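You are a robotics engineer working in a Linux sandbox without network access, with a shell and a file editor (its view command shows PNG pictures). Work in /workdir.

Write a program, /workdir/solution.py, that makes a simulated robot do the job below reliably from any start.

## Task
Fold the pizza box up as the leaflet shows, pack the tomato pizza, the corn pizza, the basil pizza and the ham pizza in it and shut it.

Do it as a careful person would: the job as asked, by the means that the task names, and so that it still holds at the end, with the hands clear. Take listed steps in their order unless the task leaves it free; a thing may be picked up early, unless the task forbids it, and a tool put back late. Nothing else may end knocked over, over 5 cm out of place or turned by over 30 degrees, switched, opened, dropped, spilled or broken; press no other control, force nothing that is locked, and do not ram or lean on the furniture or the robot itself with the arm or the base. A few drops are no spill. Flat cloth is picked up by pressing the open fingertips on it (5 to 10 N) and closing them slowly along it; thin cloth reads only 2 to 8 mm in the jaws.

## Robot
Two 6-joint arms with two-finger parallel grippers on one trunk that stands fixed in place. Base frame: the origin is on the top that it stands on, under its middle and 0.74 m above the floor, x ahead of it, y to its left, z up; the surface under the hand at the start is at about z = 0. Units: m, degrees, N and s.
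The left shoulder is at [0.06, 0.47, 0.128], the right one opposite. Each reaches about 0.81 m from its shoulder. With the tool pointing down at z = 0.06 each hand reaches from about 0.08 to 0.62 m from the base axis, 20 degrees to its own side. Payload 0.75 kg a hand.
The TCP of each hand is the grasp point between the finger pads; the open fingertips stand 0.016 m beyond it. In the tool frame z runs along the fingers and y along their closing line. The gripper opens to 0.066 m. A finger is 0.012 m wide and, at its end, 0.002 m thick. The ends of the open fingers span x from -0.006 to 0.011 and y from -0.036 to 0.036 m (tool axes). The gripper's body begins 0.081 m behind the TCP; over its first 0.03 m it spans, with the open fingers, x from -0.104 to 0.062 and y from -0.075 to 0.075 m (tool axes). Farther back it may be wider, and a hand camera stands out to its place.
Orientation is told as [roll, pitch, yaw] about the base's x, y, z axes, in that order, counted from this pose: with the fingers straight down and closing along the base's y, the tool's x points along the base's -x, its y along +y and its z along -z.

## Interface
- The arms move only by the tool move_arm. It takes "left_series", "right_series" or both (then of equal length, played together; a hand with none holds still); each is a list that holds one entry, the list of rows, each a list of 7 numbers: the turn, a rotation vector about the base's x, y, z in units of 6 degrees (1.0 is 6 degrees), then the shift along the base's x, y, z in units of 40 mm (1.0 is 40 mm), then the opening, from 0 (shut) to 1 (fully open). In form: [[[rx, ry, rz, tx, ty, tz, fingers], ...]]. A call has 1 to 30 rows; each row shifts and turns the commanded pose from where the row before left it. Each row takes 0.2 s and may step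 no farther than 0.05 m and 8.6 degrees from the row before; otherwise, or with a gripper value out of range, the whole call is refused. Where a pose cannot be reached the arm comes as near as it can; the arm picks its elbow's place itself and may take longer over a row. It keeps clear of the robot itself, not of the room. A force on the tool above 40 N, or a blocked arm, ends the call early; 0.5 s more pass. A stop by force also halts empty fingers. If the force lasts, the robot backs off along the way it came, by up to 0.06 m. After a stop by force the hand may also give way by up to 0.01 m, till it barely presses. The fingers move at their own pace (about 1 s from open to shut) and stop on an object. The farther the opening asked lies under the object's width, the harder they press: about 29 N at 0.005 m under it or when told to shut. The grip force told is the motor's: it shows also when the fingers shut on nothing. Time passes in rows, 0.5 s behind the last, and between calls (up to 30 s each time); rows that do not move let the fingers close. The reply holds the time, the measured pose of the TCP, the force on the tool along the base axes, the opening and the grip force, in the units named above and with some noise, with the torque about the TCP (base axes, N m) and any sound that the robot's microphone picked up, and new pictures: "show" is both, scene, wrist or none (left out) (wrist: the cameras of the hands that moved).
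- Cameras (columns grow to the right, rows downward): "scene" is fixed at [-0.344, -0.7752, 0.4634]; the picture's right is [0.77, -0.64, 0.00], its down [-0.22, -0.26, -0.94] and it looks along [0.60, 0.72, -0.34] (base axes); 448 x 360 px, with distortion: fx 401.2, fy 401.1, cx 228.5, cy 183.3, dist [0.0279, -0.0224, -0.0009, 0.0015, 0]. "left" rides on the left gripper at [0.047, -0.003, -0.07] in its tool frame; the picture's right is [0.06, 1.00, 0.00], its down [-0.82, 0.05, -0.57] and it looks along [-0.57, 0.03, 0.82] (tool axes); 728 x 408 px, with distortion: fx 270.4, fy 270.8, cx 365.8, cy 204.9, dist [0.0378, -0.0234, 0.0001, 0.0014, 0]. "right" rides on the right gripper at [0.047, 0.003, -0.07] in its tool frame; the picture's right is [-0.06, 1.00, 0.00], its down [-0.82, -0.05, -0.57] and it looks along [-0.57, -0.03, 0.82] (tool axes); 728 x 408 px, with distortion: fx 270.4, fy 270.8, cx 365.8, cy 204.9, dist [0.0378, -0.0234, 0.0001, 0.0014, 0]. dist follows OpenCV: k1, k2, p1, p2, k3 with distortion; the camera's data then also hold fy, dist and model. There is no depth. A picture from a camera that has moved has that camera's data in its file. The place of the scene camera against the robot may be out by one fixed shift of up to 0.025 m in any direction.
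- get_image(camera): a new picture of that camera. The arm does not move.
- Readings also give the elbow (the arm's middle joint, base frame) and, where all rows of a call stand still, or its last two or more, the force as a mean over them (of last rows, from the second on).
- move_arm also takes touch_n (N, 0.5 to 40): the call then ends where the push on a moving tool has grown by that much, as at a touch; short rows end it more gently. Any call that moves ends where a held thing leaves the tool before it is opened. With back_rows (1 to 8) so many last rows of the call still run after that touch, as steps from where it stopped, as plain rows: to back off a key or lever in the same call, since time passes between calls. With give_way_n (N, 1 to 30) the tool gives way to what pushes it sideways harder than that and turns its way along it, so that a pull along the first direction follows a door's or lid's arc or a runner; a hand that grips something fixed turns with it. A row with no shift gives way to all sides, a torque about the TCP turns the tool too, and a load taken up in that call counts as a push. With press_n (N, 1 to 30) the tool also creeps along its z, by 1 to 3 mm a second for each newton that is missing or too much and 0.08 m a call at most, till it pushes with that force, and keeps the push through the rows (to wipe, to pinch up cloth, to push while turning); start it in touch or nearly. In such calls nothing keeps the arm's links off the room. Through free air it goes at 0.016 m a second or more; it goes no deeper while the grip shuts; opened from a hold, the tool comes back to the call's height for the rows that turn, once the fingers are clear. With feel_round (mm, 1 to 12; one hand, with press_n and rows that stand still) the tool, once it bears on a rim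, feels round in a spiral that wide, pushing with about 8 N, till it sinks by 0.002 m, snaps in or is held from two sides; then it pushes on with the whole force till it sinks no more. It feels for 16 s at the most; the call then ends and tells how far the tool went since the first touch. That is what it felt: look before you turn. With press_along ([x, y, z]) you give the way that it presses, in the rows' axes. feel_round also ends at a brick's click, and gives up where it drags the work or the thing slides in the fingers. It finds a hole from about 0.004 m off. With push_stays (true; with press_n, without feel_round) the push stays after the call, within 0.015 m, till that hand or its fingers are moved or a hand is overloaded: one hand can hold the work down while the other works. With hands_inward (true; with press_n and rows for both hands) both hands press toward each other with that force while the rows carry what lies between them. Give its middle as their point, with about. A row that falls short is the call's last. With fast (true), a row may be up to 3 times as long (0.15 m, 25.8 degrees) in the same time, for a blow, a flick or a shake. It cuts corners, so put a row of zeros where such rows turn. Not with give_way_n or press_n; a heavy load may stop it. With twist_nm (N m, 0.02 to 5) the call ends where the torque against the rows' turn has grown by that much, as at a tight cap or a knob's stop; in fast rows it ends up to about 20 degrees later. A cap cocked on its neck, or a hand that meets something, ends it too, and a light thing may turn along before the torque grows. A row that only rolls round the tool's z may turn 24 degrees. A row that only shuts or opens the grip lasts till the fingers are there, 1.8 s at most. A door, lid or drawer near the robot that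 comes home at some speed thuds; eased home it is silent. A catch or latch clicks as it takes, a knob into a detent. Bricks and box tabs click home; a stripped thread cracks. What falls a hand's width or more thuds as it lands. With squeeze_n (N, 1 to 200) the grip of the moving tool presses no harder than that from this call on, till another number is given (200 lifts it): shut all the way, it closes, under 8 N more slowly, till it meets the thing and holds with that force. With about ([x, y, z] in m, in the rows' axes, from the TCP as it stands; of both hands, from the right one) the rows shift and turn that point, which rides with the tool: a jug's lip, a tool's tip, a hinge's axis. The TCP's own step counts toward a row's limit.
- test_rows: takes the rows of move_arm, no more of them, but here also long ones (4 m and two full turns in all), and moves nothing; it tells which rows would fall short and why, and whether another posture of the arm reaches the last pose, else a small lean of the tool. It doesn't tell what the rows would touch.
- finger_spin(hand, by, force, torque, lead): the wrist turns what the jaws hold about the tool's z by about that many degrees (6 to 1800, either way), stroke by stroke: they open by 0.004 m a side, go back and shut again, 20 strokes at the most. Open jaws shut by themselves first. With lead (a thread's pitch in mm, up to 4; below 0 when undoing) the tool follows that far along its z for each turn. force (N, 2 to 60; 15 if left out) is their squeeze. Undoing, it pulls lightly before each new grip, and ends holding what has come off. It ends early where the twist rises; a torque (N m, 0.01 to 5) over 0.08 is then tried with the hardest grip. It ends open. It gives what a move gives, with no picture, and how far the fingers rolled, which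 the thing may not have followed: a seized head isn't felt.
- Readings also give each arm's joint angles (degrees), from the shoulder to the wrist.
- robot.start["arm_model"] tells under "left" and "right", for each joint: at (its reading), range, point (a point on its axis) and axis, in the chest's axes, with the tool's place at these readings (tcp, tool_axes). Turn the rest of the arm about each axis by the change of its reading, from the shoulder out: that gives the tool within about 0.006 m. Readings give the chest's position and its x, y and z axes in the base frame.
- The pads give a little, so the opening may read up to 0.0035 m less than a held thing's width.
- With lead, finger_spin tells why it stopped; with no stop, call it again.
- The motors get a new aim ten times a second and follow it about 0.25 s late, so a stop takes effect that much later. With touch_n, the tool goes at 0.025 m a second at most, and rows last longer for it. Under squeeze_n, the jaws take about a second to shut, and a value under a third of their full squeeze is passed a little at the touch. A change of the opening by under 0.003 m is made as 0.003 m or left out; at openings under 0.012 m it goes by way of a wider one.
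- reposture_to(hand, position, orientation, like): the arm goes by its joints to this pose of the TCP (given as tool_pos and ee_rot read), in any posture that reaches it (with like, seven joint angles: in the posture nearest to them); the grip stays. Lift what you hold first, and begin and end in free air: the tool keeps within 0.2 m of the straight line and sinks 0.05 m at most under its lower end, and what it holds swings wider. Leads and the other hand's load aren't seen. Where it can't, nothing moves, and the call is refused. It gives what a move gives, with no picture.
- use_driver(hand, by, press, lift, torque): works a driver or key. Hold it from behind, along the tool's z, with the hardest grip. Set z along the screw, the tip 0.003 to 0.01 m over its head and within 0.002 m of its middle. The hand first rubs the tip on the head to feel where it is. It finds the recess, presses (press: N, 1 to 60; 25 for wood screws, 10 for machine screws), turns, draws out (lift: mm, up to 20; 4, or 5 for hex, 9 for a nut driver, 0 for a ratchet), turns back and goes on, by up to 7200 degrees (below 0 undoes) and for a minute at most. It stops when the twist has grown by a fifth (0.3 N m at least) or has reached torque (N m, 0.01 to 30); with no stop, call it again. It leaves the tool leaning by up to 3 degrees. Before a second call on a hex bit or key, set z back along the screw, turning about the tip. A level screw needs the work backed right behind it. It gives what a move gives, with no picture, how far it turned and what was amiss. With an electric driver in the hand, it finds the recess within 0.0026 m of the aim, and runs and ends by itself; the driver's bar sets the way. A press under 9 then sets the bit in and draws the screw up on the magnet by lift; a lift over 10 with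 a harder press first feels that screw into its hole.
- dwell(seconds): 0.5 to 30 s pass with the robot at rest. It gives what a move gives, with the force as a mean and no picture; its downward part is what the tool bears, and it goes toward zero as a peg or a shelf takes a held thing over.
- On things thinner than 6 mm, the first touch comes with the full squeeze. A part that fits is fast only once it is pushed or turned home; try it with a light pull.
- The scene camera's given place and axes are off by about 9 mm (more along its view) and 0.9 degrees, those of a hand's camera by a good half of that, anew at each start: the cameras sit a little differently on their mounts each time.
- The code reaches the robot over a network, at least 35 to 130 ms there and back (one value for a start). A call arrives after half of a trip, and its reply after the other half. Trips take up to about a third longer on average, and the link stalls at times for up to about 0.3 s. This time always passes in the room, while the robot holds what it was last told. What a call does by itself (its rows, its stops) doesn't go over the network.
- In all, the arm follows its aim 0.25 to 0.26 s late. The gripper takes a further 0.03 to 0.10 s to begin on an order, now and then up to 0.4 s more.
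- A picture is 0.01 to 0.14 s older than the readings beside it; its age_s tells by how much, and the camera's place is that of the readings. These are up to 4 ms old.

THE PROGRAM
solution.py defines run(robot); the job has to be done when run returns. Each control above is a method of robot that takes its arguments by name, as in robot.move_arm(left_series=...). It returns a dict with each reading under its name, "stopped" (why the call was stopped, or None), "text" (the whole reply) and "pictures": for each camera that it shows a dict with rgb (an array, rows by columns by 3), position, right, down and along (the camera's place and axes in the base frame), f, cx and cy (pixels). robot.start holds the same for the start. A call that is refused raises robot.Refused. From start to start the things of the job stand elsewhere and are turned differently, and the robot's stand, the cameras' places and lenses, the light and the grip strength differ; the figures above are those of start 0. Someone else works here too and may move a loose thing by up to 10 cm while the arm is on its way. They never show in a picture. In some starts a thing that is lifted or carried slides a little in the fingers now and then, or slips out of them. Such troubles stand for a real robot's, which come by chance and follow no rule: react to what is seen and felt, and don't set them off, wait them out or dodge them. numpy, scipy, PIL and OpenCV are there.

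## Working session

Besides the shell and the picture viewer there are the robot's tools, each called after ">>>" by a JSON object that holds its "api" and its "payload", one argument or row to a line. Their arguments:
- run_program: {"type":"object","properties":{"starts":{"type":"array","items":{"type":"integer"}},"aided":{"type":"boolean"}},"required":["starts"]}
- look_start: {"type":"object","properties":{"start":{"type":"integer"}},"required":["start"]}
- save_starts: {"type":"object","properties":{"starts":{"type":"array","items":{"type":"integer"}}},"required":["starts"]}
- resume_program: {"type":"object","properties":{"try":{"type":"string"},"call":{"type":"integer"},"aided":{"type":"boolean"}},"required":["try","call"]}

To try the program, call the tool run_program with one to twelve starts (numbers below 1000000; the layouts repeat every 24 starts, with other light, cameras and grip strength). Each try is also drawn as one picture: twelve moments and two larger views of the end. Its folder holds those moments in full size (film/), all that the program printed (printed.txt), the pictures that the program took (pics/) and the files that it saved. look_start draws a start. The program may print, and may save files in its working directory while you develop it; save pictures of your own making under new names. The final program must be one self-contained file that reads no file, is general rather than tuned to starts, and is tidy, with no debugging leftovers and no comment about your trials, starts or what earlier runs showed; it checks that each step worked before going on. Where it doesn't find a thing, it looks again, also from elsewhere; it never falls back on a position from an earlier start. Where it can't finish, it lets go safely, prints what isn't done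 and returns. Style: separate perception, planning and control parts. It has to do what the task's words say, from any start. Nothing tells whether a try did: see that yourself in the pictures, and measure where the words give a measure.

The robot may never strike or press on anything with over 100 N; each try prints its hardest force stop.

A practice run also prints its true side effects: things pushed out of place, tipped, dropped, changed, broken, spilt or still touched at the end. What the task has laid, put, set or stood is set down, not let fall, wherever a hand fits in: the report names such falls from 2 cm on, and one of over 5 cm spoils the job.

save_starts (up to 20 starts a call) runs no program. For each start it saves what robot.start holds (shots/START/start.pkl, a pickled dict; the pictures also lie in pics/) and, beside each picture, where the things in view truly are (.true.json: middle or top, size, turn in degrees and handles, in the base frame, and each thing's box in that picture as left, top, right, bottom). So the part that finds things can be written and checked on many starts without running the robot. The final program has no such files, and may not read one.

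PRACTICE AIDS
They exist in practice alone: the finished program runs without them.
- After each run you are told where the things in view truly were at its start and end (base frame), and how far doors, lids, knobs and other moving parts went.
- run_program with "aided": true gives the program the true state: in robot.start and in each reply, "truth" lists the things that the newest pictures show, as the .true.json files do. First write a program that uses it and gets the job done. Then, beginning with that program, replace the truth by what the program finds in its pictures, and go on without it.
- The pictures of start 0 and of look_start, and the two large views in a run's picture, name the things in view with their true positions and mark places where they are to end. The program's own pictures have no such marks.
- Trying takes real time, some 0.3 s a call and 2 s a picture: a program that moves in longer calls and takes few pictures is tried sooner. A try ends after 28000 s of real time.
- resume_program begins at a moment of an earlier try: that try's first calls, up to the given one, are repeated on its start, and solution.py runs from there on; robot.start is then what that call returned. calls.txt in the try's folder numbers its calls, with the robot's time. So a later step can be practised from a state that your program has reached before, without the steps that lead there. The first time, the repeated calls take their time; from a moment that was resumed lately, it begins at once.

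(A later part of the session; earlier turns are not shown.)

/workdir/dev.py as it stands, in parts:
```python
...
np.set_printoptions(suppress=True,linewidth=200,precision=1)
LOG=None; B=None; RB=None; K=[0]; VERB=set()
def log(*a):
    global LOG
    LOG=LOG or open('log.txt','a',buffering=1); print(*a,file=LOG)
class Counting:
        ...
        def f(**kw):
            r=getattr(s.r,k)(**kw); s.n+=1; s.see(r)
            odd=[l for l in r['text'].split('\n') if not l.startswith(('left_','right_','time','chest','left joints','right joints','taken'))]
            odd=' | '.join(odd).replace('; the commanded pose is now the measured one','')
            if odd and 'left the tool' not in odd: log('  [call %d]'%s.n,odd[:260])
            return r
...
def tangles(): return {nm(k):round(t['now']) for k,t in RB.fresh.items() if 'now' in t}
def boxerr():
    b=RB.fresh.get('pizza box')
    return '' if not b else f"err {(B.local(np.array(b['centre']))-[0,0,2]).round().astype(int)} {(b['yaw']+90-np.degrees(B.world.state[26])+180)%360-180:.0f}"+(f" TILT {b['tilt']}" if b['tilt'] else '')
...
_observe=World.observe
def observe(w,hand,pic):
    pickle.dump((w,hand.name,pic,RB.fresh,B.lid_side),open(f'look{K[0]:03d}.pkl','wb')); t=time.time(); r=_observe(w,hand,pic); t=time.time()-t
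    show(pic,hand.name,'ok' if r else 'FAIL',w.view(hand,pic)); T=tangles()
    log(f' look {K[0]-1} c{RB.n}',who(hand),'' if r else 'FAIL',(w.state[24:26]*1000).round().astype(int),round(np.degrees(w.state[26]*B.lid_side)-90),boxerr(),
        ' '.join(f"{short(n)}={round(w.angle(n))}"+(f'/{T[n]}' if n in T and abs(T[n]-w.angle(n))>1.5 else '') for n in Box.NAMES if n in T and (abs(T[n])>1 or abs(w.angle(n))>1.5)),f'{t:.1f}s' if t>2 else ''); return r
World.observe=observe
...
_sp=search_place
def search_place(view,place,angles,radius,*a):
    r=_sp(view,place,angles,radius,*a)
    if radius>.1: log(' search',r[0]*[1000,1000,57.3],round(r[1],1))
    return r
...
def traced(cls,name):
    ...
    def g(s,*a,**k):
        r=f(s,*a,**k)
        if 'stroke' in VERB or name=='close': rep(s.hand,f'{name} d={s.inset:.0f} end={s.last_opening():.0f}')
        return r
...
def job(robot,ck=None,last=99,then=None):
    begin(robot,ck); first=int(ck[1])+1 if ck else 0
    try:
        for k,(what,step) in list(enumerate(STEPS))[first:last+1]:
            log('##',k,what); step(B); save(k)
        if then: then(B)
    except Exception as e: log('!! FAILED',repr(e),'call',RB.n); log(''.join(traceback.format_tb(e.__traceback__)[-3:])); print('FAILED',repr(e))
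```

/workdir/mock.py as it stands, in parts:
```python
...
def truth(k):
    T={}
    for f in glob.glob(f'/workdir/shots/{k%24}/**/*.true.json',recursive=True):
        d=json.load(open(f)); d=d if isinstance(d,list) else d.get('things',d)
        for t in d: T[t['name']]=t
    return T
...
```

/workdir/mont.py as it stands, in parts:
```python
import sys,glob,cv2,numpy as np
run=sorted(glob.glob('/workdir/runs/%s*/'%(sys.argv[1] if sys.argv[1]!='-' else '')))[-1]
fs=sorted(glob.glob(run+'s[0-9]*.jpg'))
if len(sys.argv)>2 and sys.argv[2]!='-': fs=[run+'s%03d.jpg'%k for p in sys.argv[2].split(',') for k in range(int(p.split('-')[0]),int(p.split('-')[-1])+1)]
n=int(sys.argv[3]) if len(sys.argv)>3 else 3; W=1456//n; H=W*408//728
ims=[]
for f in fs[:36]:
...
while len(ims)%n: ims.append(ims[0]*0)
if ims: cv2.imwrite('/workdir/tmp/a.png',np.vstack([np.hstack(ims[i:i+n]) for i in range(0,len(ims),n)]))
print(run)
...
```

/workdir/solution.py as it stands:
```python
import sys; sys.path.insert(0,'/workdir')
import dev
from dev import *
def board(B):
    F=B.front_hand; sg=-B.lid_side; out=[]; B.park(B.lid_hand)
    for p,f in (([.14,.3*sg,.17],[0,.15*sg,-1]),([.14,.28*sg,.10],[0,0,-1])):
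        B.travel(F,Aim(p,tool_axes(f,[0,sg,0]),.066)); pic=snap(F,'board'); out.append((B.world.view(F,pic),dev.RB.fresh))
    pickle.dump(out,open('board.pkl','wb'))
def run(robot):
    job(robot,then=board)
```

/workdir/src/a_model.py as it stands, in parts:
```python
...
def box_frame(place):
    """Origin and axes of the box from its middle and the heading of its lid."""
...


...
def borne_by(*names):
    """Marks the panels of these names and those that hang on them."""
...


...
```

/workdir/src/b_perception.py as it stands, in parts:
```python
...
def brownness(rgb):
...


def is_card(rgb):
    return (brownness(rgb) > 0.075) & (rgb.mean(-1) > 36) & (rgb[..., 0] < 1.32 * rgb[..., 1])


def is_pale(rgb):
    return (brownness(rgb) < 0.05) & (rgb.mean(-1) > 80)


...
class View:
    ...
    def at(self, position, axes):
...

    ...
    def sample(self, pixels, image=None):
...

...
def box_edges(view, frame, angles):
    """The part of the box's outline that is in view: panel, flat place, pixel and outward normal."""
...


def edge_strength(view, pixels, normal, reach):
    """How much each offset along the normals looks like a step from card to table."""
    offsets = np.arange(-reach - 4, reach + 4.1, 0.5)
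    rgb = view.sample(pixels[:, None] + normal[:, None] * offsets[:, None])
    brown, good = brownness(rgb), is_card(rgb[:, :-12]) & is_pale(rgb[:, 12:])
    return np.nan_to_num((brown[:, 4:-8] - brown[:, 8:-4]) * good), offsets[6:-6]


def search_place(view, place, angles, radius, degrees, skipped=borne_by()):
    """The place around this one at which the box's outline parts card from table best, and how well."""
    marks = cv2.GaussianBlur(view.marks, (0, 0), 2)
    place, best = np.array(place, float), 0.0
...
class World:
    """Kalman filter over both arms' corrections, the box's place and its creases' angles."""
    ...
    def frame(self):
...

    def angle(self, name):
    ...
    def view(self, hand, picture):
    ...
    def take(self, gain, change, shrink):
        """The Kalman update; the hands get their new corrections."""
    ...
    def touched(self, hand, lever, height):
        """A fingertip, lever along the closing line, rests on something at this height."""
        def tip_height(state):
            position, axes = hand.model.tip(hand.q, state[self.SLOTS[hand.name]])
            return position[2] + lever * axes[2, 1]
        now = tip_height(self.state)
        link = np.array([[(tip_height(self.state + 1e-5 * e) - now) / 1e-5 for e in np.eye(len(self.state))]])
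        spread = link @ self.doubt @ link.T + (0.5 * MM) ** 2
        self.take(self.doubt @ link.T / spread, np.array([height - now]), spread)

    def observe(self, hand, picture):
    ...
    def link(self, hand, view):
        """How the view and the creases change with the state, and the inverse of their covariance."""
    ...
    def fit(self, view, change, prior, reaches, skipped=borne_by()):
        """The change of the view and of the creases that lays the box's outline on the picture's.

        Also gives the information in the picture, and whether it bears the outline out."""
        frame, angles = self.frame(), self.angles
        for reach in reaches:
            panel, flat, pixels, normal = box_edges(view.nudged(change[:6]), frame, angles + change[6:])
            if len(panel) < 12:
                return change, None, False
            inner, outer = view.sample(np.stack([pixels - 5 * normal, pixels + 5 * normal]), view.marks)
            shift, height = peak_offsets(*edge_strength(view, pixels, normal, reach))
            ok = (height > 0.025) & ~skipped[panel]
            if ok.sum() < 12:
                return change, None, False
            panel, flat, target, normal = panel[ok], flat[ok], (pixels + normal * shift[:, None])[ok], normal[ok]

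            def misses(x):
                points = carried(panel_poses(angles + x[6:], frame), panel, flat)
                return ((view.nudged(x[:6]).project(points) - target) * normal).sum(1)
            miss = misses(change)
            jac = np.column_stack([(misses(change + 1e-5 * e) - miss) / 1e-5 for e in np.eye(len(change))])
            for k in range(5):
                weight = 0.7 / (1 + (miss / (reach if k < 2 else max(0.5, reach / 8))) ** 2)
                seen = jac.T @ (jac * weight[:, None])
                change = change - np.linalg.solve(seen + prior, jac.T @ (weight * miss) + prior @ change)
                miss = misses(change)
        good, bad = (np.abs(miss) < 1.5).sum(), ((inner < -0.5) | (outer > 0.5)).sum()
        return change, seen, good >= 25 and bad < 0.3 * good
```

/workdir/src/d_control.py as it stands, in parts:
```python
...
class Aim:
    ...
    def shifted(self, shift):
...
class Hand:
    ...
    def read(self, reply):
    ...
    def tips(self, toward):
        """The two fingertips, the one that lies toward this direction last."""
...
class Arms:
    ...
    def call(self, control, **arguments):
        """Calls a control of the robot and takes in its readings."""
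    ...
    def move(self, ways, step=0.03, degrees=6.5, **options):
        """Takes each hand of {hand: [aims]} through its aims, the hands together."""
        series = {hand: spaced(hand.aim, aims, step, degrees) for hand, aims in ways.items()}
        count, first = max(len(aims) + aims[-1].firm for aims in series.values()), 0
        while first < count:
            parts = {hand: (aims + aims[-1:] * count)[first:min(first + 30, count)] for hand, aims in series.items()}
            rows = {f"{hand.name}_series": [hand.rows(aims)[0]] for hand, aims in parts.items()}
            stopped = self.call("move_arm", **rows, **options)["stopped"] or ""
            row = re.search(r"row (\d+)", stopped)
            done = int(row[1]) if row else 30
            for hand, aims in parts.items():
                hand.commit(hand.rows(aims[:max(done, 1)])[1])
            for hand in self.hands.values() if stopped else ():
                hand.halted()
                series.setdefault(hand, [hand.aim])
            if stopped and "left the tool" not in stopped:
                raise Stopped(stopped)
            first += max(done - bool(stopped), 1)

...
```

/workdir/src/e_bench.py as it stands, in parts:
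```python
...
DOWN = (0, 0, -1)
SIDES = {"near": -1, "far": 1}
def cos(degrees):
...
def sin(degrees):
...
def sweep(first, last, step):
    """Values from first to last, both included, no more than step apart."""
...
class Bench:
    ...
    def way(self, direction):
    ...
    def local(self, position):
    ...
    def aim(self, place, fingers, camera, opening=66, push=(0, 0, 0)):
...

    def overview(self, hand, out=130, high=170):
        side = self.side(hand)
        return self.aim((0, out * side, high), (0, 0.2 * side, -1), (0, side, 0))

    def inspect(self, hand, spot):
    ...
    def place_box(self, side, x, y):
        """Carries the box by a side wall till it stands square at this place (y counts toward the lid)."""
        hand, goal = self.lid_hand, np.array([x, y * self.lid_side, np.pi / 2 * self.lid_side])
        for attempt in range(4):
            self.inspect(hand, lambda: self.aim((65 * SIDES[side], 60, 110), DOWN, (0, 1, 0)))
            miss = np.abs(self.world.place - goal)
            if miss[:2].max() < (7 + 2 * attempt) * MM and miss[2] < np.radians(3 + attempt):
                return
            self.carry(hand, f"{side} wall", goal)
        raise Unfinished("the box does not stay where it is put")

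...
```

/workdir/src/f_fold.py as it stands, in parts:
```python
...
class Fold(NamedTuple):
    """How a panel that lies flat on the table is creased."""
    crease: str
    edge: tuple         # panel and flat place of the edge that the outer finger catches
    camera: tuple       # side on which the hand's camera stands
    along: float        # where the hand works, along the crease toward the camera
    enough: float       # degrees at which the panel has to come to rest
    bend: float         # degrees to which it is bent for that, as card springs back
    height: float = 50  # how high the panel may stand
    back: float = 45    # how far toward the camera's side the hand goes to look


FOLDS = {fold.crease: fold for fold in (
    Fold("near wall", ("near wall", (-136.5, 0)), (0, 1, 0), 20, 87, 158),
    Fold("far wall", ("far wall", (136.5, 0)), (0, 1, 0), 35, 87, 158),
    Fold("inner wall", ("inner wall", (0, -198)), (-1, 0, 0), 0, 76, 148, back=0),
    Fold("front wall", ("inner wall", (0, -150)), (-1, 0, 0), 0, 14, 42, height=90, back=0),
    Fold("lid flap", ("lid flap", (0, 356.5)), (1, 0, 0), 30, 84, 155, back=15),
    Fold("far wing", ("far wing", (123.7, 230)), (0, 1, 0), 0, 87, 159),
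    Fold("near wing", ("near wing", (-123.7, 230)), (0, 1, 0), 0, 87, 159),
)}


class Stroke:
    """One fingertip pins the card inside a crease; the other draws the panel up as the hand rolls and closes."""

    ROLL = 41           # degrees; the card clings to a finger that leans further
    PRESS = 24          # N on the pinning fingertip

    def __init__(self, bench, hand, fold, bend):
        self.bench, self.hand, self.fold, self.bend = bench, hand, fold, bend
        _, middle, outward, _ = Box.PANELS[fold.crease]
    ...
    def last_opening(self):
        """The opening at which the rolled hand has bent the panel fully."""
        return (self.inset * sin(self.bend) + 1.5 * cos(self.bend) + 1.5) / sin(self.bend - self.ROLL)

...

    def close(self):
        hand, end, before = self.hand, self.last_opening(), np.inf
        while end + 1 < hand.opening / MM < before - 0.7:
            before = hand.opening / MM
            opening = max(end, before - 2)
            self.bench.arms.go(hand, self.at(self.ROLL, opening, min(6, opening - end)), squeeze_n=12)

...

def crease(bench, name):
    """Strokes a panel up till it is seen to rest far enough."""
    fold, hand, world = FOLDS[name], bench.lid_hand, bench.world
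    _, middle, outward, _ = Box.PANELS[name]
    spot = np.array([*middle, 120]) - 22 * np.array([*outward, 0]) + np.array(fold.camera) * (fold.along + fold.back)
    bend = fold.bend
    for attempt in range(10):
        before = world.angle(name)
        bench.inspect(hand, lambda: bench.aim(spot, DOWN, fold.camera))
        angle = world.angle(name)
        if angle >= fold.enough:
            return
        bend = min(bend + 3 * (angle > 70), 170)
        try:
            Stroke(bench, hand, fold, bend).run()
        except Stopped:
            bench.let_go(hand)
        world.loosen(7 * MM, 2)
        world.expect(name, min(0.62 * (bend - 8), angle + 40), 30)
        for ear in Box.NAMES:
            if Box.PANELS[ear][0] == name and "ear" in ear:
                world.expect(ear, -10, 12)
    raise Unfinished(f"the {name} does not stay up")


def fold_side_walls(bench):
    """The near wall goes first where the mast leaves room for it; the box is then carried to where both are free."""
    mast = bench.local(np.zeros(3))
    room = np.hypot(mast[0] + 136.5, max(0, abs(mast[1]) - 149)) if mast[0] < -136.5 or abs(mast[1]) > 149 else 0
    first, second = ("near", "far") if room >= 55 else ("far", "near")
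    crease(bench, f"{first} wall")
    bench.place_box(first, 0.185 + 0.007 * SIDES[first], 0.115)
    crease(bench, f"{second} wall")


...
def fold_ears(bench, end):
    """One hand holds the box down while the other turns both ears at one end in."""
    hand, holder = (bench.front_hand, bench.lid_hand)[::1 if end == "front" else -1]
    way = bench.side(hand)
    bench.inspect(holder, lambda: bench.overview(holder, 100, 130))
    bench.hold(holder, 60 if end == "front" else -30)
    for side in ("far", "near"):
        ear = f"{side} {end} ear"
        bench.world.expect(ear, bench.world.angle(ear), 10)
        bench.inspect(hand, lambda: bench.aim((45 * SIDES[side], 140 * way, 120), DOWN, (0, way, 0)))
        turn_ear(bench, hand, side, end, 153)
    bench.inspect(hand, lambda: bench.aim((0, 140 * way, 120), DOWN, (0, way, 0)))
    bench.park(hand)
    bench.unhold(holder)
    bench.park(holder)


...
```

>>> {"api": "run_program", "payload": {
  "starts": [0],
  "aided": true
}}

```text
start 0: the program ran to its end; ended at 263 s after 130 calls; force stops 0; side effects: none; picture: runs/081_start0/film.png
truly, at the start (base frame, m): pizza box middle [0.188, 0.071, 0.002], turned 29.0 degrees; tomato pizza middle [0.112, -0.203, 0.021], turned -85.0 degrees; pizza box inside top [0.187, 0.072, 0.003], turned 29.0 degrees; corn pizza middle [0.115, -0.297, 0.021], turned -2.0 degrees; basil pizza middle [0.219, -0.292, 0.021], turned 94.0 degrees; ham pizza middle [0.215, -0.198, 0.021], turned 179.0 degrees; pizza box right lid wing middle [0.164, 0.322, 0.002], turned to 0.0 degrees (shut 90.0, open 0.0); wooden serving board middle [0.165, -0.247, 0.006], turned -88.0 degrees; pizza box right back ear middle [0.229, 0.227, 0.002], turned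 to 0.0 degrees (shut 90.0, open 0.0); leaflet middle [0.462, 0.102, 0.133], turned -88.0 degrees
truly, at the end (base frame, m): pizza box middle [0.188, 0.071, 0.002], turned 29.0 degrees; tomato pizza middle [0.112, -0.203, 0.021], turned -85.0 degrees; pizza box inside top [0.187, 0.072, 0.003], turned 29.0 degrees; corn pizza middle [0.115, -0.297, 0.021], turned -2.0 degrees; basil pizza middle [0.219, -0.292, 0.021], turned 94.0 degrees; ham pizza middle [0.215, -0.198, 0.021], turned 179.0 degrees; pizza box left back ear middle [0.034, 0.118, 0.002], turned to 0.0 degrees (shut 90.0, open 0.0); pizza box left side middle [0.09, 0.016, 0.002], turned to 0.0 degrees (shut 90.0, open 0.0); pizza box back wall middle [0.131, 0.173, 0.002], turned to -0.0 degrees (shut 90.0, open 0.0); pizza box left lid wing middle [-0.014, 0.224, 0.002], turned to 0.0 degrees (shut 90.0, open 0.0); pizza box lid middle [0.077, 0.27, 0.002], turned to 0.0 degrees (shut 90.0, open 0.0); pizza box right back ear middle [0.229, 0.227, 0.002], turned to 0.0 degrees (shut 90.0, open 0.0); pizza box right side middle [0.285, 0.125, 0.002], turned to 0.0 degrees (shut 90.0, open 0.0); pizza box left front ear middle [0.148, -0.086, 0.002], turned to -0.0 degrees (shut 90.0, open 0.0); pizza box front wall middle [0.245, -0.031, 0.002], turned to -0.0 degrees (shut 90.0, open 0.0); pizza box wall top middle [0.258, -0.056, 0.002], turned to -0.0 degrees (shut 90.0, open 0.0)
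truly, parts that move: pizza box right lid wing turns from 90 (shut) to 0 (open) degrees: 0 at the start, 0 to 0 on the way, 0 at the end; pizza box right back ear turns from 90 (shut) to 0 (open) degrees: 0 at the start, 0 to 0 on the way, 0 at the end; pizza box back wall turns from 90 (shut) to 0 (open) degrees: -0 at the start, -0 to -0 on the way, -0 at the end; pizza box lid turns from 90 (shut) to 0 (open) degrees: 0 at the start, 0 to 0 on the way, 0 at the end; pizza box right side turns from 90 (shut) to 0 (open) degrees: 0 at the start, 0 to 0 on the way, 0 at the end; pizza box lid flap turns from 90 (shut) to 0 (open) degrees: 0 at the start, 0 to 0 on the way, 0 at the end; pizza box left lid wing turns from 90 (shut) to 0 (open) degrees: 0 at the start, 0 to 0 on the way, 0 at the end; pizza box left side turns from 90 (shut) to 0 (open) degrees: 0 at the start, 0 to 0 on the way, 0 at the end
FAILED Unfinished('no posture reaches [0.3 0.1 0.2]')
```

```bash
cd /workdir; python3 mont.py - - 5
```

```text
/workdir/runs/081_start0/
## 0 find the box
 search [188.  77. 118.] 59.7
 search [176.7  57.2 119. ] 14.4
 search [215.4  25.7 -63. ] 6.5
 search [183.    5.5 -89. ] 0.9
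 mount [ 0.2 -2.4 -1.3] [ 0.1  0.4 -0.2] 1.0
 search [189.4  77.7 119. ] 47.1
 look 0 c11 L  [190  69] 29 err [0 2 0] 0  
 look 1 c13 L  [189  69] 30 err [0 2 0] -1  
 look 2 c15 L  [190  71] 30 err [-1  1  0] -1  
 mount [ 4.3  3.5 -6.7] [-0.5  0.8  0.9] 1.0
 look 3 c23 F  [193  71] 30 err [-4  2  0] -1  
 look 4 c25 F  [193  71] 30 err [-4  3  0] -1  
 look 5 c27 F  [192  71] 30 err [-4  2  0] -1  
== checkpoint 0 call 28
## 1 fold the side walls
 look 6 c30 L  [193  71] 30 err [-4  2  0] -1  
  [call 31] left hand out of reach, approached as far as the arm can: row 7 (row 7: the arm would meet the robot's body; short by 0.018 m and 0.0 degrees)
  [call 33] left hand out of reach, approached as far as the arm can: row 1 (row 1: the arm would meet the robot's body; short by 0.006 m and 1.0 degrees)
    touch dz -20.2
 search [202.3  56.1 120.4] 18.9
 look 7 c42 L FAIL [215  51] 30 err [-13  31   0] -1 nw=40/0 nfe=-10/0 nbe=-10/0 2.2s
 look 8 c44 L  [215  46] 30 err [-11  35   0] -1 nw=-5/0 nbe=-3/0 
 search [205.1  56.4 122.4] 20.8
 look 9 c46 L FAIL [215  46] 30 err [-11  35   0] -1 nw=-5/0 nfe=2/0 nbe=-3/0 
 look 10 c48 L  [216  46] 30 err [-11  35   0] -1 nw=-5/0 nbe=-3/0 
 look 11 c50 L  [218  48] 30 err [-15  35   0] -1 nw=-7/0 nbe=-3/0 
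    touch dz -15.7
 search [221.2  44.7 121.6] 17.9
 look 12 c62 L FAIL [235  36] 31 err [-23  54   0] -2 nw=33/0 nfe=-10/0 nbe=-10/0 2.3s
 look 13 c64 L  [237  34] 31 err [-23  56   0] -2 nw=-11/0 nbe=-7/0 
 search [232.2  48.9 119.6] 17.4
 look 14 c66 L FAIL [237  34] 31 err [-23  56   0] -2 nw=-11/0 nfe=2/0 nbe=-7/0 
 look 15 c68 L  [237  34] 31 err [-24  57   0] -2 nw=-13/0 nbe=-7/0 
 look 16 c70 L  [241  36] 31 err [-28  57   0] -2 nw=-14/0 nfe=2/0 nbe=-6/0 
    touch dz -16.4
 search [240.5  36.5 121.7] 15.7
 look 17 c82 L FAIL [257  28] 31 err [-37  73   0] -2 nw=26/0 nfe=-10/0 nbe=-10/0 2.2s
 look 18 c84 L  [262  27] 31 err [-41  75   0] -2 nw=-22/0 nbe=-9/0 
 search [253.3  43.4 118.8] 14.4
 look 19 c86 L FAIL [262  27] 31 err [-41  75   0] -2 nw=-22/0 nbe=-9/0 
 look 20 c88 L  [263  27] 31 err [-42  76   0] -2 nw=-25/0 nbe=-9/0 
 search [253.8  39.1 118.8] 16.4
 look 21 c90 L FAIL [263  27] 31 err [-42  76   0] -2 nw=-25/0 nbe=-9/0 
 search [262.6  27.8 120.8] 12.8
 look 22 c92 L FAIL [263  27] 31 err [-42  76   0] -2 nw=-25/0 nbe=-9/0 
 search [243.1  40.9 123.8] 16.8
 look 23 c94 L FAIL [263  27] 31 err [-42  76   0] -2 nw=-25/0 nbe=-9/0 
 search [246.8  49.9 122.8] 11.3
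 look 24 c96 L FAIL [263  27] 31 err [-42  76   0] -2 nw=-25/0 nbe=-9/0 
 look 25 c98 L  [266  29] 31 err [-45  75   0] -2 nw=-26/0 nbe=-8/0 
    touch dz -18.6
 search [263.6  40.6 121.9] 14.5
 look 26 c110 L FAIL [279  27] 31 err [-55  85   0] -2 nw=14/0 nfe=-10/0 nbe=-10/0 2.2s
 search [286.6  27.  120.9] 18.2
 look 27 c112 L FAIL [279  27] 31 err [-55  85   0] -2 nw=14/0 nbe=-10/0 
 search [263.6  40.6 121.9] 14.2
 look 28 c114 L FAIL [279  27] 31 err [-55  85   0] -2 nw=14/0 nfe=-10/0 nbe=-10/0 2.1s
 search [289.1  27.  120.9] 16.5
 look 29 c116 L FAIL [279  27] 31 err [-55  85   0] -2 nw=14/0 nbe=-10/0 
 search [263.6  40.6 121.9] 13.9
 look 30 c118 L FAIL [279  27] 31 err [-55  85   0] -2 nw=14/0 nfe=-10/0 nbe=-10/0 2.1s
 search [273.7  49.2 122.9] 8.9
 look 31 c120 L FAIL [279  27] 31 err [-55  85   0] -2 nw=14/0 nbe=-10/0 
 search [263.6  40.5 121.9] 15.0
 look 32 c122 L FAIL [279  27] 31 err [-55  85   0] -2 nw=14/0 nfe=-10/0 nbe=-10/0 2.1s
 search [269.1  55.5 123.9] 11.1
 look 33 c124 L FAIL [279  27] 31 err [-55  85   0] -2 nw=14/0 nbe=-10/0 
 search [263.6  40.6 121.9] 13.6
 look 34 c126 L FAIL [279  27] 31 err [-55  85   0] -2 nw=14/0 nfe=-10/0 nbe=-10/0 2.0s
  [call 127] left hand out of reach, approached as far as the arm can: row 5 (row 5: joint 5 at its end (1 is at the shoulder); short by 0.028 m and 3.0 degrees)
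 search [264.3  53.9 124.9] 12.0
 look 35 c128 L FAIL [279  27] 31 err [-55  85   0] -2 nw=14/0 nfe=-10/0 nbe=-10/0 
 search [265.   32.1 123.9] 14.9
 look 36 c130 L FAIL [279  27] 31 err [-55  85   0] -2 nw=14/0 nfe=-10/0 nbe=-10/0 2.0s
!! FAILED Unfinished('no posture reaches [0.3 0.1 0.2]') call 130
  File "/workdir/src/e_bench.py", line 63, in travel
    self.arms.travel(hand, goal, max(self.CLEAR, height))
    ~~~~~~~~~~~~~~~~^^^^^^^^^^^^^^^^^^^^^^^^^^^^^^^^^^^^^
  File "/workdir/src/d_control.py", line 198, in travel
    first, last = model.reach(start.position, start.axes, hand.aim_q)[0], model.posture(end.position, end.axes)
                                                                          ~~~~~~~~~~~~~^^^^^^^^^^^^^^^^^^^^^^^^
  File "/workdir/src/a_geometry.py", line 130, in posture
    raise Unfinished(f"no posture reaches {position.round(3)}")
```

```bash
cd /workdir; python3 - <<'E'
p='src/d_control.py'; s=open(p).read()
s=s.replace('''            stopped = self.call("move_arm", **rows, **options)["stopped"] or ""
            row''','''            reply = self.call("move_arm", **rows, **options)
            short = [float(gap) for gap in re.findall(r"short by ([\\d.]+) m", reply["text"])]
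            stopped = reply["stopped"] or ("out of reach" if max(short, default=0) > 3 * MM else "")
            row''')
open(p,'w').write(s)
p='src/b_perception.py'; s=open(p).read()
s=s.replace('''        self.take(self.doubt @ link.T / spread, np.array([height - now]), spread)
''','''        if abs(height - now) < 5 * MM:
            self.take(self.doubt @ link.T / spread, np.array([height - now]), spread)
''')
open(p,'w').write(s)
p='src/f_fold.py'; s=open(p).read()
a=s.index('    mast = bench.local'); b=s.index('    crease(bench, f"{first} wall")')
s=s[:a]+'''    room = np.linalg.norm((bench.local(np.zeros(3)) - [-108, FOLDS["near wall"].along, 0])[:2])
    first, second = ("near", "far") if room >= 128 else ("far", "near")
'''+s[b:]
s=s.replace("        before = world.angle(name)\n        bench.inspect","        bench.inspect")
open(p,'w').write(s)
p='dev.py'; s=open(p).read()
s=s.replace("f'{t:.1f}s' if t>2 else ''); return r","""f'{t:.1f}s' if t>3 else '')
    FAILS[0]+=not r
    if FAILS[0]>4: raise RuntimeError('too many failed looks')
    return r""").replace("VERB=set()","VERB=set(); FAILS=[0]").replace("if radius>.1: log","if degrees>40: log").replace("def search_place(view,place,angles,radius,*a):\n    r=_sp(view,place,angles,radius,*a)","def search_place(view,place,angles,radius,degrees,*a):\n    r=_sp(view,place,angles,radius,degrees,*a)")
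s=s.replace("log(''.join(traceback.format_tb(e.__traceback__)[-3:]))","log([f'{f.name}:{f.lineno}' for f in traceback.extract_tb(e.__traceback__)])")
open(p,'w').write(s)
E
python3 - <<'E'
import sys; sys.path.insert(0,'/workdir')
from mock import *
for k in range(24):
    T=truth(k); t=T['pizza box']; o,A=box_frame([*t['centre'][:2],np.radians(t['yaw']+90)]); near=o+A@[-.108,.02,0]; s=f'{k} room {np.hypot(*near[:2])*1000:.0f}'
    l=T.get('leaflet')
    if l:
        a=np.radians(l['yaw']); n=np.array([-np.sin(a),np.cos(a),0]); rail=o+A@[.1835,.035,0]; gap=(np.array(l['centre'])-rail)@n-.096+.088*.36; s+=f' rail gap {gap*1000:.0f}'
    print(s,end=' | ')
E
```

```text
0 room 91 rail gap 63 | 1 room 97 | 2 room 146 | 3 room 140 rail gap 20 | 4 room 155 | 5 room 117 rail gap 12 | 6 room 98 | 7 room 152 rail gap 35 | 8 room 96 | 9 room 146 rail gap -4 | 10 room 155 | 11 room 95 | 12 room 111 | 13 room 158 | 14 room 156 rail gap 73 | 15 room 177 rail gap 11 | 16 room 194 rail gap 15 | 17 room 174 rail gap 23 | 18 room 103 rail gap 68 | 19 room 155 | 20 room 169 | 21 room 139 | 22 room 150 | 23 room 107 | 
```

>>> {"api": "run_program", "payload": {
  "starts": [0],
  "aided": true
}}

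```text
start 0: the program ran to its end; ended at 185 s after 92 calls; force stops 0; side effects: none; picture: runs/082_start0/film.png
truly, at the start (base frame, m): pizza box middle [0.188, 0.071, 0.002], turned 29.0 degrees; tomato pizza middle [0.112, -0.203, 0.021], turned -85.0 degrees; pizza box inside top [0.187, 0.072, 0.003], turned 29.0 degrees; corn pizza middle [0.115, -0.297, 0.021], turned -2.0 degrees; basil pizza middle [0.219, -0.292, 0.021], turned 94.0 degrees; ham pizza middle [0.215, -0.198, 0.021], turned 179.0 degrees; pizza box right lid wing middle [0.164, 0.322, 0.002], turned to 0.0 degrees (shut 90.0, open 0.0); wooden serving board middle [0.165, -0.247, 0.006], turned -88.0 degrees; pizza box right back ear middle [0.229, 0.227, 0.002], turned to 0.0 degrees (shut 90.0, open 0.0); leaflet middle [0.462, 0.102, 0.133], turned -88.0 degrees
truly, at the end (base frame, m): pizza box middle [0.185, 0.112, 0.002], turned 0.0 degrees; tomato pizza middle [0.112, -0.203, 0.021], turned -85.0 degrees; pizza box inside top [0.185, 0.113, 0.003], turned 0.0 degrees; corn pizza middle [0.115, -0.297, 0.021], turned -2.0 degrees; basil pizza middle [0.219, -0.292, 0.021], turned 94.0 degrees; ham pizza middle [0.215, -0.198, 0.021], turned 179.0 degrees; pizza box right side middle [0.277, 0.111, 0.026], turned to 77.4 degrees (shut 90.0, open 0.0); pizza box right back ear middle [0.277, 0.227, 0.026], turned to 0.0 degrees (shut 90.0, open 0.0); pizza box back wall middle [0.185, 0.228, 0.002], turned to -0.0 degrees (shut 90.0, open 0.0); pizza box right front ear middle [0.276, -0.006, 0.026], turned to -0.1 degrees (shut 90.0, open 0.0); leaflet middle [0.462, 0.102, 0.133], turned -88.0 degrees; pizza box right lid wing middle [0.287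, 0.343, 0.002], turned to 0.1 degrees (shut 90.0, open 0.0); pizza box lid middle [0.186, 0.34, 0.002], turned to 0.0 degrees (shut 90.0, open 0.0); pizza box front wall middle [0.184, -0.005, 0.002], turned to 0.1 degrees (shut 90.0, open 0.0); pizza box left side middle [0.073, 0.112, 0.002], turned to 0.0 degrees (shut 90.0, open 0.0); pizza box left back ear middle [0.074, 0.229, 0.002], turned to 0.6 degrees (shut 90.0, open 0.0)
truly, parts that move: pizza box right lid wing turns from 90 (shut) to 0 (open) degrees: 0 at the start, 0 to 0.1 on the way, 0.1 at the end; pizza box right back ear turns from 90 (shut) to 0 (open) degrees: 0 at the start, 0 to 0.1 on the way, 0 at the end; pizza box back wall turns from 90 (shut) to 0 (open) degrees: -0 at the start, -0 to 0.6 on the way, -0 at the end; pizza box lid turns from 90 (shut) to 0 (open) degrees: 0 at the start, -0.2 to 0 on the way, 0 at the end; pizza box right side turns from 90 (shut) to 0 (open) degrees: 0 at the start, 0 to 131.5 on the way, 77.4 at the end; pizza box lid flap turns from 90 (shut) to 0 (open) degrees: 0 at the start, 0 to 0 on the way, -0 at the end; pizza box left lid wing turns from 90 (shut) to 0 (open) degrees: 0 at the start, 0 to 0 on the way, -0 at the end; pizza box left side turns from 90 (shut) to 0 (open) degrees: 0 at the start, 0 to 0 on the way, 0 at the end
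FAILED RuntimeError('too many failed looks')
```

```bash
cd /workdir; python3 mont.py - - 5
```

```text
/workdir/runs/082_start0/
## 0 find the box
 search [188.  77. 118.] 59.7
 search [176.7  57.2 119. ] 14.4
 search [215.4  25.7 -63. ] 6.5
 search [183.    5.5 -89. ] 0.9
 mount [ 0.1 -2.3 -2. ] [ 0.1  0.4 -0.3] 1.0
 look 0 c11 L  [189  69] 29 err [0 2 0] 0  
 look 1 c13 L  [189  69] 30 err [0 2 0] -1  
 look 2 c15 L  [189  70] 30 err [-1  1  0] -1  
 mount [ 4.4  3.4 -7.2] [-0.5  0.8  0.8] 1.0
 look 3 c23 F  [193  71] 30 err [-4  2  0] -1  
 look 4 c25 F  [193  71] 30 err [-4  2  0] -1  
 look 5 c27 F  [192  71] 30 err [-4  2  0] -1  
== checkpoint 0 call 28
## 1 fold the side walls
 look 6 c30 L  [192  71] 30 err [-4  2  0] -1  
    touch dz 0.8
 look 7 c43 L  [186  68] 30 err [-6  0  0] -1 fw=19/17 fbe=11/0 
    touch dz 0.3
    close d=14 end=6 L tip [98.6 35.9 18.1] miss [9.6 0.9 1. ] [ 0.  -0.1  0.8] w 44.8 10.7 f [ 5.3  1.6 24. ]
 look 8 c59 L  [176  63] 30 err [-5  0  0] -1 fw=30 fbe=7/0 
    touch dz 0.1
    close d=18 end=8 L tip [77.6 37.3  6.2] miss [ 3.7  2.3 -1.2] [0.1 0.3 0.9] w 8.0 4.1 f [ 1.9  0.9 21. ]
 look 9 c76 L  [190  68] 30 err [-25   1   0] -1 fw=104/77 fbe=2/0 
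 look 10 c78 L FAIL [190  68] 30 err [-25   1   0] -1 fw=104/77 fbe=2/0 
 look 11 c80 L FAIL [190  68] 30 err [-25   1   0] -1 fw=104/77 fbe=2/0 
 look 12 c82 L FAIL [190  68] 30 err [-25   1   0] -1 fw=104/77 fbe=2/0 
 look 13 c84 L FAIL [190  68] 30 err [-25   1   0] -1 fw=104/77 fbe=2/0 
 look 14 c86 L  [189  67] 30 err [-24   1   0] -1 fw=103/77 
 look 15 c92 L FAIL [194 114] 0 err [-9 -2  0] -0 fw=103/77 
!! FAILED RuntimeError('too many failed looks') call 92
['job:87', 'fold_side_walls:139', 'place_box:171', 'inspect:91', 'look:80', 'observe:52']
```

```bash
cd /workdir; python3 mont.py - 7-12 2 q
```

```text
/workdir/runs/082_start0/
```

View /workdir/tmp/a.png

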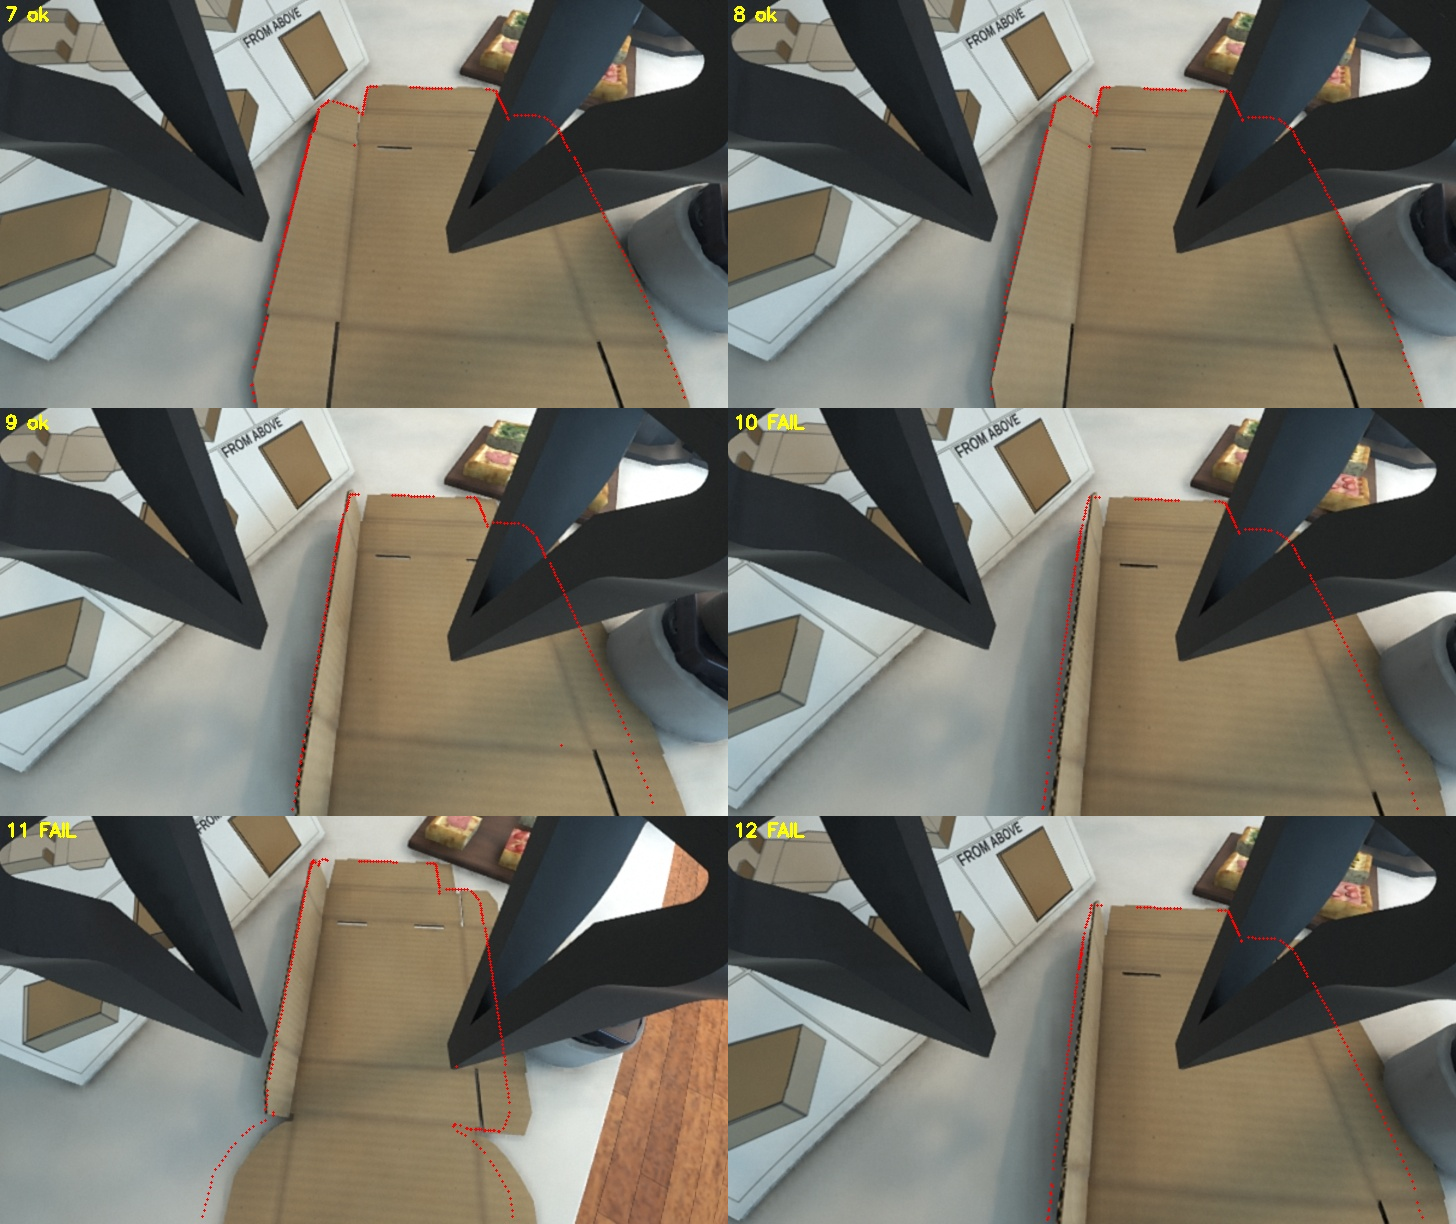

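```bash
cd /workdir; python3 - <<'E'
p='src/b_perception.py'; s=open(p).read()
a=s.index('def edge_strength'); b=s.index('def search_place')
s=s[:a]+'''def edge_strength(view, pixels, normal, reach):
    """How much each offset along the normals looks like a step from card, or its dark cut edge, to table."""
    offsets = np.arange(-reach - 9, reach + 4.1, 0.5)
    rgb = view.sample(pixels[:, None] + normal[:, None] * offsets[:, None])
    matter = np.clip(np.maximum(brownness(rgb) / 0.13, (95 - rgb.mean(-1)) / 45), 0, 1)
    card, pale = is_card(rgb), is_pale(rgb)
    good = (card[:, :-22] | card[:, 5:-17] | card[:, 10:-12]) & ~pale[:, 10:-12] & pale[:, 22:]
    return np.nan_to_num((matter[:, 14:-8] - matter[:, 18:-4]) * good), offsets[16:-6]


'''+s[b:]
s=s.replace("ok = (height > 0.025)","ok = (height > 0.2)")
s=s.replace('''        return change, seen, good >= 25 and bad < 0.3 * good''','''        World.counts = good, bad
        return change, seen, good >= 25 and bad < 0.3 * good''')
open(p,'w').write(s)
E
cat > off.py <<'E'
"""replays saved looks offline: python3 off.py RUN 7-12 [true]"""
import sys; sys.path.insert(0,'/workdir')
import dev; from dev import *
def load(run,k):
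    w,name,pic,T,side=pickle.load(open(f'{run}/look{k:03d}.pkl','rb'))
    B=dev.B=object.__new__(Bench); B.world=w; B.lid_side=side; B.lid_hand,B.front_hand=list(w.hands.values())[::int(side)]
    dev.RB=type('R',(),{'fresh':T,'n':0}); return w,w.hands[name],pic
if __name__=='__main__':
    run=sorted(glob.glob(f'/workdir/runs/{sys.argv[1]}*'))[-1]; ims=[]
    ks=[k for p in sys.argv[2].split(',') for k in range(int(p.split('-')[0]),int(p.split('-')[-1])+1)]
    for k in ks:
        if not os.path.exists(f'{run}/look{k:03d}.pkl'): continue
        w,h,pic=load(run,k); t=time.time(); r=dev._observe(w,h,pic); t=time.time()-t; T=tangles()
        print(k,r,getattr(World,'counts',''),boxerr(),' '.join(f"{short(n)}={round(w.angle(n))}/{T[n]}" for n in Box.NAMES if n in T and (abs(T[n])>1 or abs(w.angle(n))>1.5)),f'{t:.1f}s')
        im=np.ascontiguousarray(pic['rgb'][...,::-1]).copy()
        for p in box_edges(w.view(h,pic),w.frame(),w.angles)[2]: cv2.circle(im,tuple(np.round(p).astype(int)),1,(0,0,255),-1)
        ims.append(im[::-1,::-1])
    while len(ims)%2: ims.append(ims[0]*0)
    cv2.imwrite('/workdir/tmp/a.png',np.vstack([np.hstack(ims[i:i+2]) for i in range(0,min(len(ims),8),2)]))
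E
python3 off.py 082 0-9; python3 - <<'E'
import sys; sys.path.insert(0,'/workdir')
from off import *
w,h,pic=load('/workdir/runs/082_start0',9); v=w.view(h,pic)
print(w.place*[1000,1000,57.3], boxerr())
print(search_place.__name__, dev._sp(v,w.place,w.angles,.022,3,borne_by('far wall')))
m=v.marks; im=np.dstack([(m<0)*255,(m>0)*255,(m>0)*0]).astype(np.uint8)
pn,fl,px,n=box_edges(v,w.frame(),w.angles)
for p in px: cv2.circle(im,tuple(np.round(p).astype(int)),1,(0,0,255),-1)
cv2.imwrite('tmp/a.png',im[::-1,::-1])
E
```

```text
0 True (np.int64(217), np.int64(4)) err [0 2 0] 0  0.4s
1 True (np.int64(157), np.int64(0)) err [0 2 0] -1  0.1s
2 True (np.int64(112), np.int64(2)) err [-1  1  0] -1  0.1s
3 True (np.int64(240), np.int64(6)) err [-4  2  0] -1  0.2s
4 True (np.int64(138), np.int64(2)) err [-4  2  0] -1  0.1s
5 True (np.int64(214), np.int64(5)) err [-4  2  0] -1  0.1s
6 True (np.int64(143), np.int64(1)) err [-4  2  0] -1  0.1s
7 True (np.int64(106), np.int64(4)) err [-7 -1  0] -0 fw=19/17 0.6s
8 True (np.int64(83), np.int64(5)) err [-5  1  0] -1 fw=31/31 fbe=-3/0 0.7s
9 True (np.int64(116), np.int64(5)) err [-4  0  0] -0 fw=77/77 0.7s
[176.1  62.7 119.9] err [-10  -2   0] -1
search_place (array([0.2, 0.1, 2.2]), np.float32(8.759639))
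```

View /workdir/tmp/a.png

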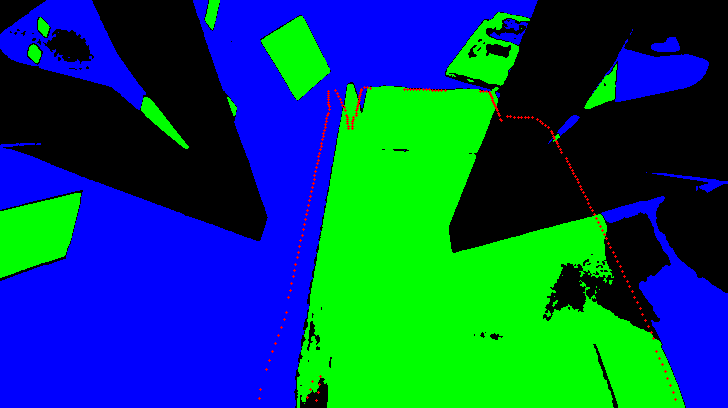

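```bash
cd /workdir; python3 - <<'E'
p='src/b_perception.py'; s=open(p).read()
s=s.replace("brownness(rgb) > 0.075","brownness(rgb) > 0.063").replace("brownness(rgb) < 0.05)","brownness(rgb) < 0.047)").replace("bad < 0.3 * good","bad < 3 + 0.15 * good")
open(p,'w').write(s)
p='src/e_bench.py'; s=open(p).read()
s=s.replace('''    def overview(self, hand, out=130, high=170):
        side = self.side(hand)
        return self.aim((0, out * side, high), (0, 0.2 * side, -1), (0, side, 0))
''','''    def vantage(self, x, y, camera, high=135):
        """A pose from which the camera looks steeply down."""
        return self.aim((x, y, high), 0.3 * np.array(camera) + DOWN, camera)

    def overview(self, hand, out=130, high=170):
        return self.vantage(0, out * self.side(hand), (0, self.side(hand), 0), high)
''')
s=s.replace("lambda: self.aim((65 * SIDES[side], 60, 110), DOWN, (0, 1, 0))","lambda: self.vantage(60 * SIDES[side], 110, (0, 1, 0))")
open(p,'w').write(s)
p='src/f_fold.py'; s=open(p).read()
s=s.replace("    back: float = 45    # how far toward the camera's side the hand goes to look\n","")
s=s.replace('''    along: float        # where the hand works, along the crease toward the camera
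''','''    along: float        # where the hand works, along the crease toward the camera
    vantage: tuple      # where the hand looks at the panel
''')
a=s.index('FOLDS ='); b=s.index('class Stroke')
s=s[:a]+'''FOLDS = {fold.crease: fold for fold in (
    Fold("near wall", ("near wall", (-136.5, 0)), (0, 1, 0), 20, (-60, 110), 87, 158),
    Fold("far wall", ("far wall", (136.5, 0)), (0, 1, 0), 20, (60, 110), 87, 158),
    Fold("inner wall", ("inner wall", (0, -198)), (-1, 0, 0), 0, (0, -120), 76, 148),
    Fold("front wall", ("inner wall", (0, -150)), (-1, 0, 0), 0, (0, -110), 14, 42, height=90),
    Fold("lid flap", ("lid flap", (0, 356.5)), (1, 0, 0), 30, (45, 290), 84, 155),
    Fold("far wing", ("far wing", (123.7, 230)), (0, 1, 0), 0, (55, 280), 87, 159),
    Fold("near wing", ("near wing", (-123.7, 230)), (0, 1, 0), 0, (-55, 280), 87, 159),
)}


'''+s[b:]
a=s.index('    _, middle, outward, _ = Box.PANELS[name]\n    spot'); b=s.index('    bend = fold.bend')
s=s[:a]+s[b:]
s=s.replace("bench.aim(spot, DOWN, fold.camera)","bench.vantage(*fold.vantage, fold.camera)")
s=s.replace("bench.aim((45 * SIDES[side], 140 * way, 120), DOWN, (0, way, 0))","bench.vantage(50 * SIDES[side], 150 * way, (0, way, 0))")
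s=s.replace("bench.aim((0, 140 * way, 120), DOWN, (0, way, 0))","bench.vantage(0, 150 * way, (0, way, 0))")
a=s.index('    def close(self)'); b=s.index('def crease(')
s=s[:a]+'''    def slip(self):
        """How far the pinning fingertip has slid toward the crease."""
        tip = self.bench.local(self.hand.tips(self.bench.way(self.out))[0])
        return self.inset + (tip - self.hinge) @ self.out

    def close(self):
        hand, before = self.hand, np.inf
        while self.last_opening() + 1 < hand.opening / MM < before - 0.7:
            before, end = hand.opening / MM, self.last_opening()
            opening = max(end, before - 2)
            self.bench.arms.go(hand, self.at(self.ROLL, opening, min(6, opening - end)), squeeze_n=13)

    def release(self):
        """Opens with the card still pinned, so that the panel does not push the box away as it springs back."""
        hand, opening = self.hand, min(62, self.hand.opening / MM) + 3.5
        self.inset -= self.slip()
        hand.aim = hand.aim.but(opening=opening * MM)
        free = self.at(self.ROLL - 5, 66, press=0)
        self.bench.arms.go(hand, *[self.at(self.ROLL, wider, press=12) for wider in sweep(opening, 66, 3)],
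                           self.at(self.ROLL, 66, press=0), free,
                           free.shifted(self.bench.way(UP * 30 + self.out * 4) * MM),
                           free.shifted((20 + self.fold.height) * MM * UP))


'''+s[b:]
s=s.replace('''        return (self.inset * sin(self.bend) + 1.5 * cos(self.bend) + 1.5) / sin(self.bend - self.ROLL)''','''        inset = max(3, self.inset - self.slip())
        return (inset * sin(self.bend) + 1.5 * cos(self.bend) + 1.5) / sin(self.bend - self.ROLL)''')
open(p,'w').write(s)
p='dev.py'; s=open(p).read()
s=s.replace("f'{name} d={s.inset:.0f} end={s.last_opening():.0f}')","f'{name} d={s.inset:.0f} slip={s.slip():.0f} end={s.last_opening():.0f}')")
open(p,'w').write(s)
E
python3 mock.py; sed -i 's/job(robot,then=board)/job(robot,("082",0),then=board)/' solution.py
```

```text
10 FAIL find the box no posture reaches [ 0.2 -0.   0.1] ['find_box', '<lambda>', 'travel', 'travel', 'posture']
15 FAIL find the box no posture reaches [0.2 0.  0.1] ['find_box', '<lambda>', 'travel', 'travel', 'posture']
```

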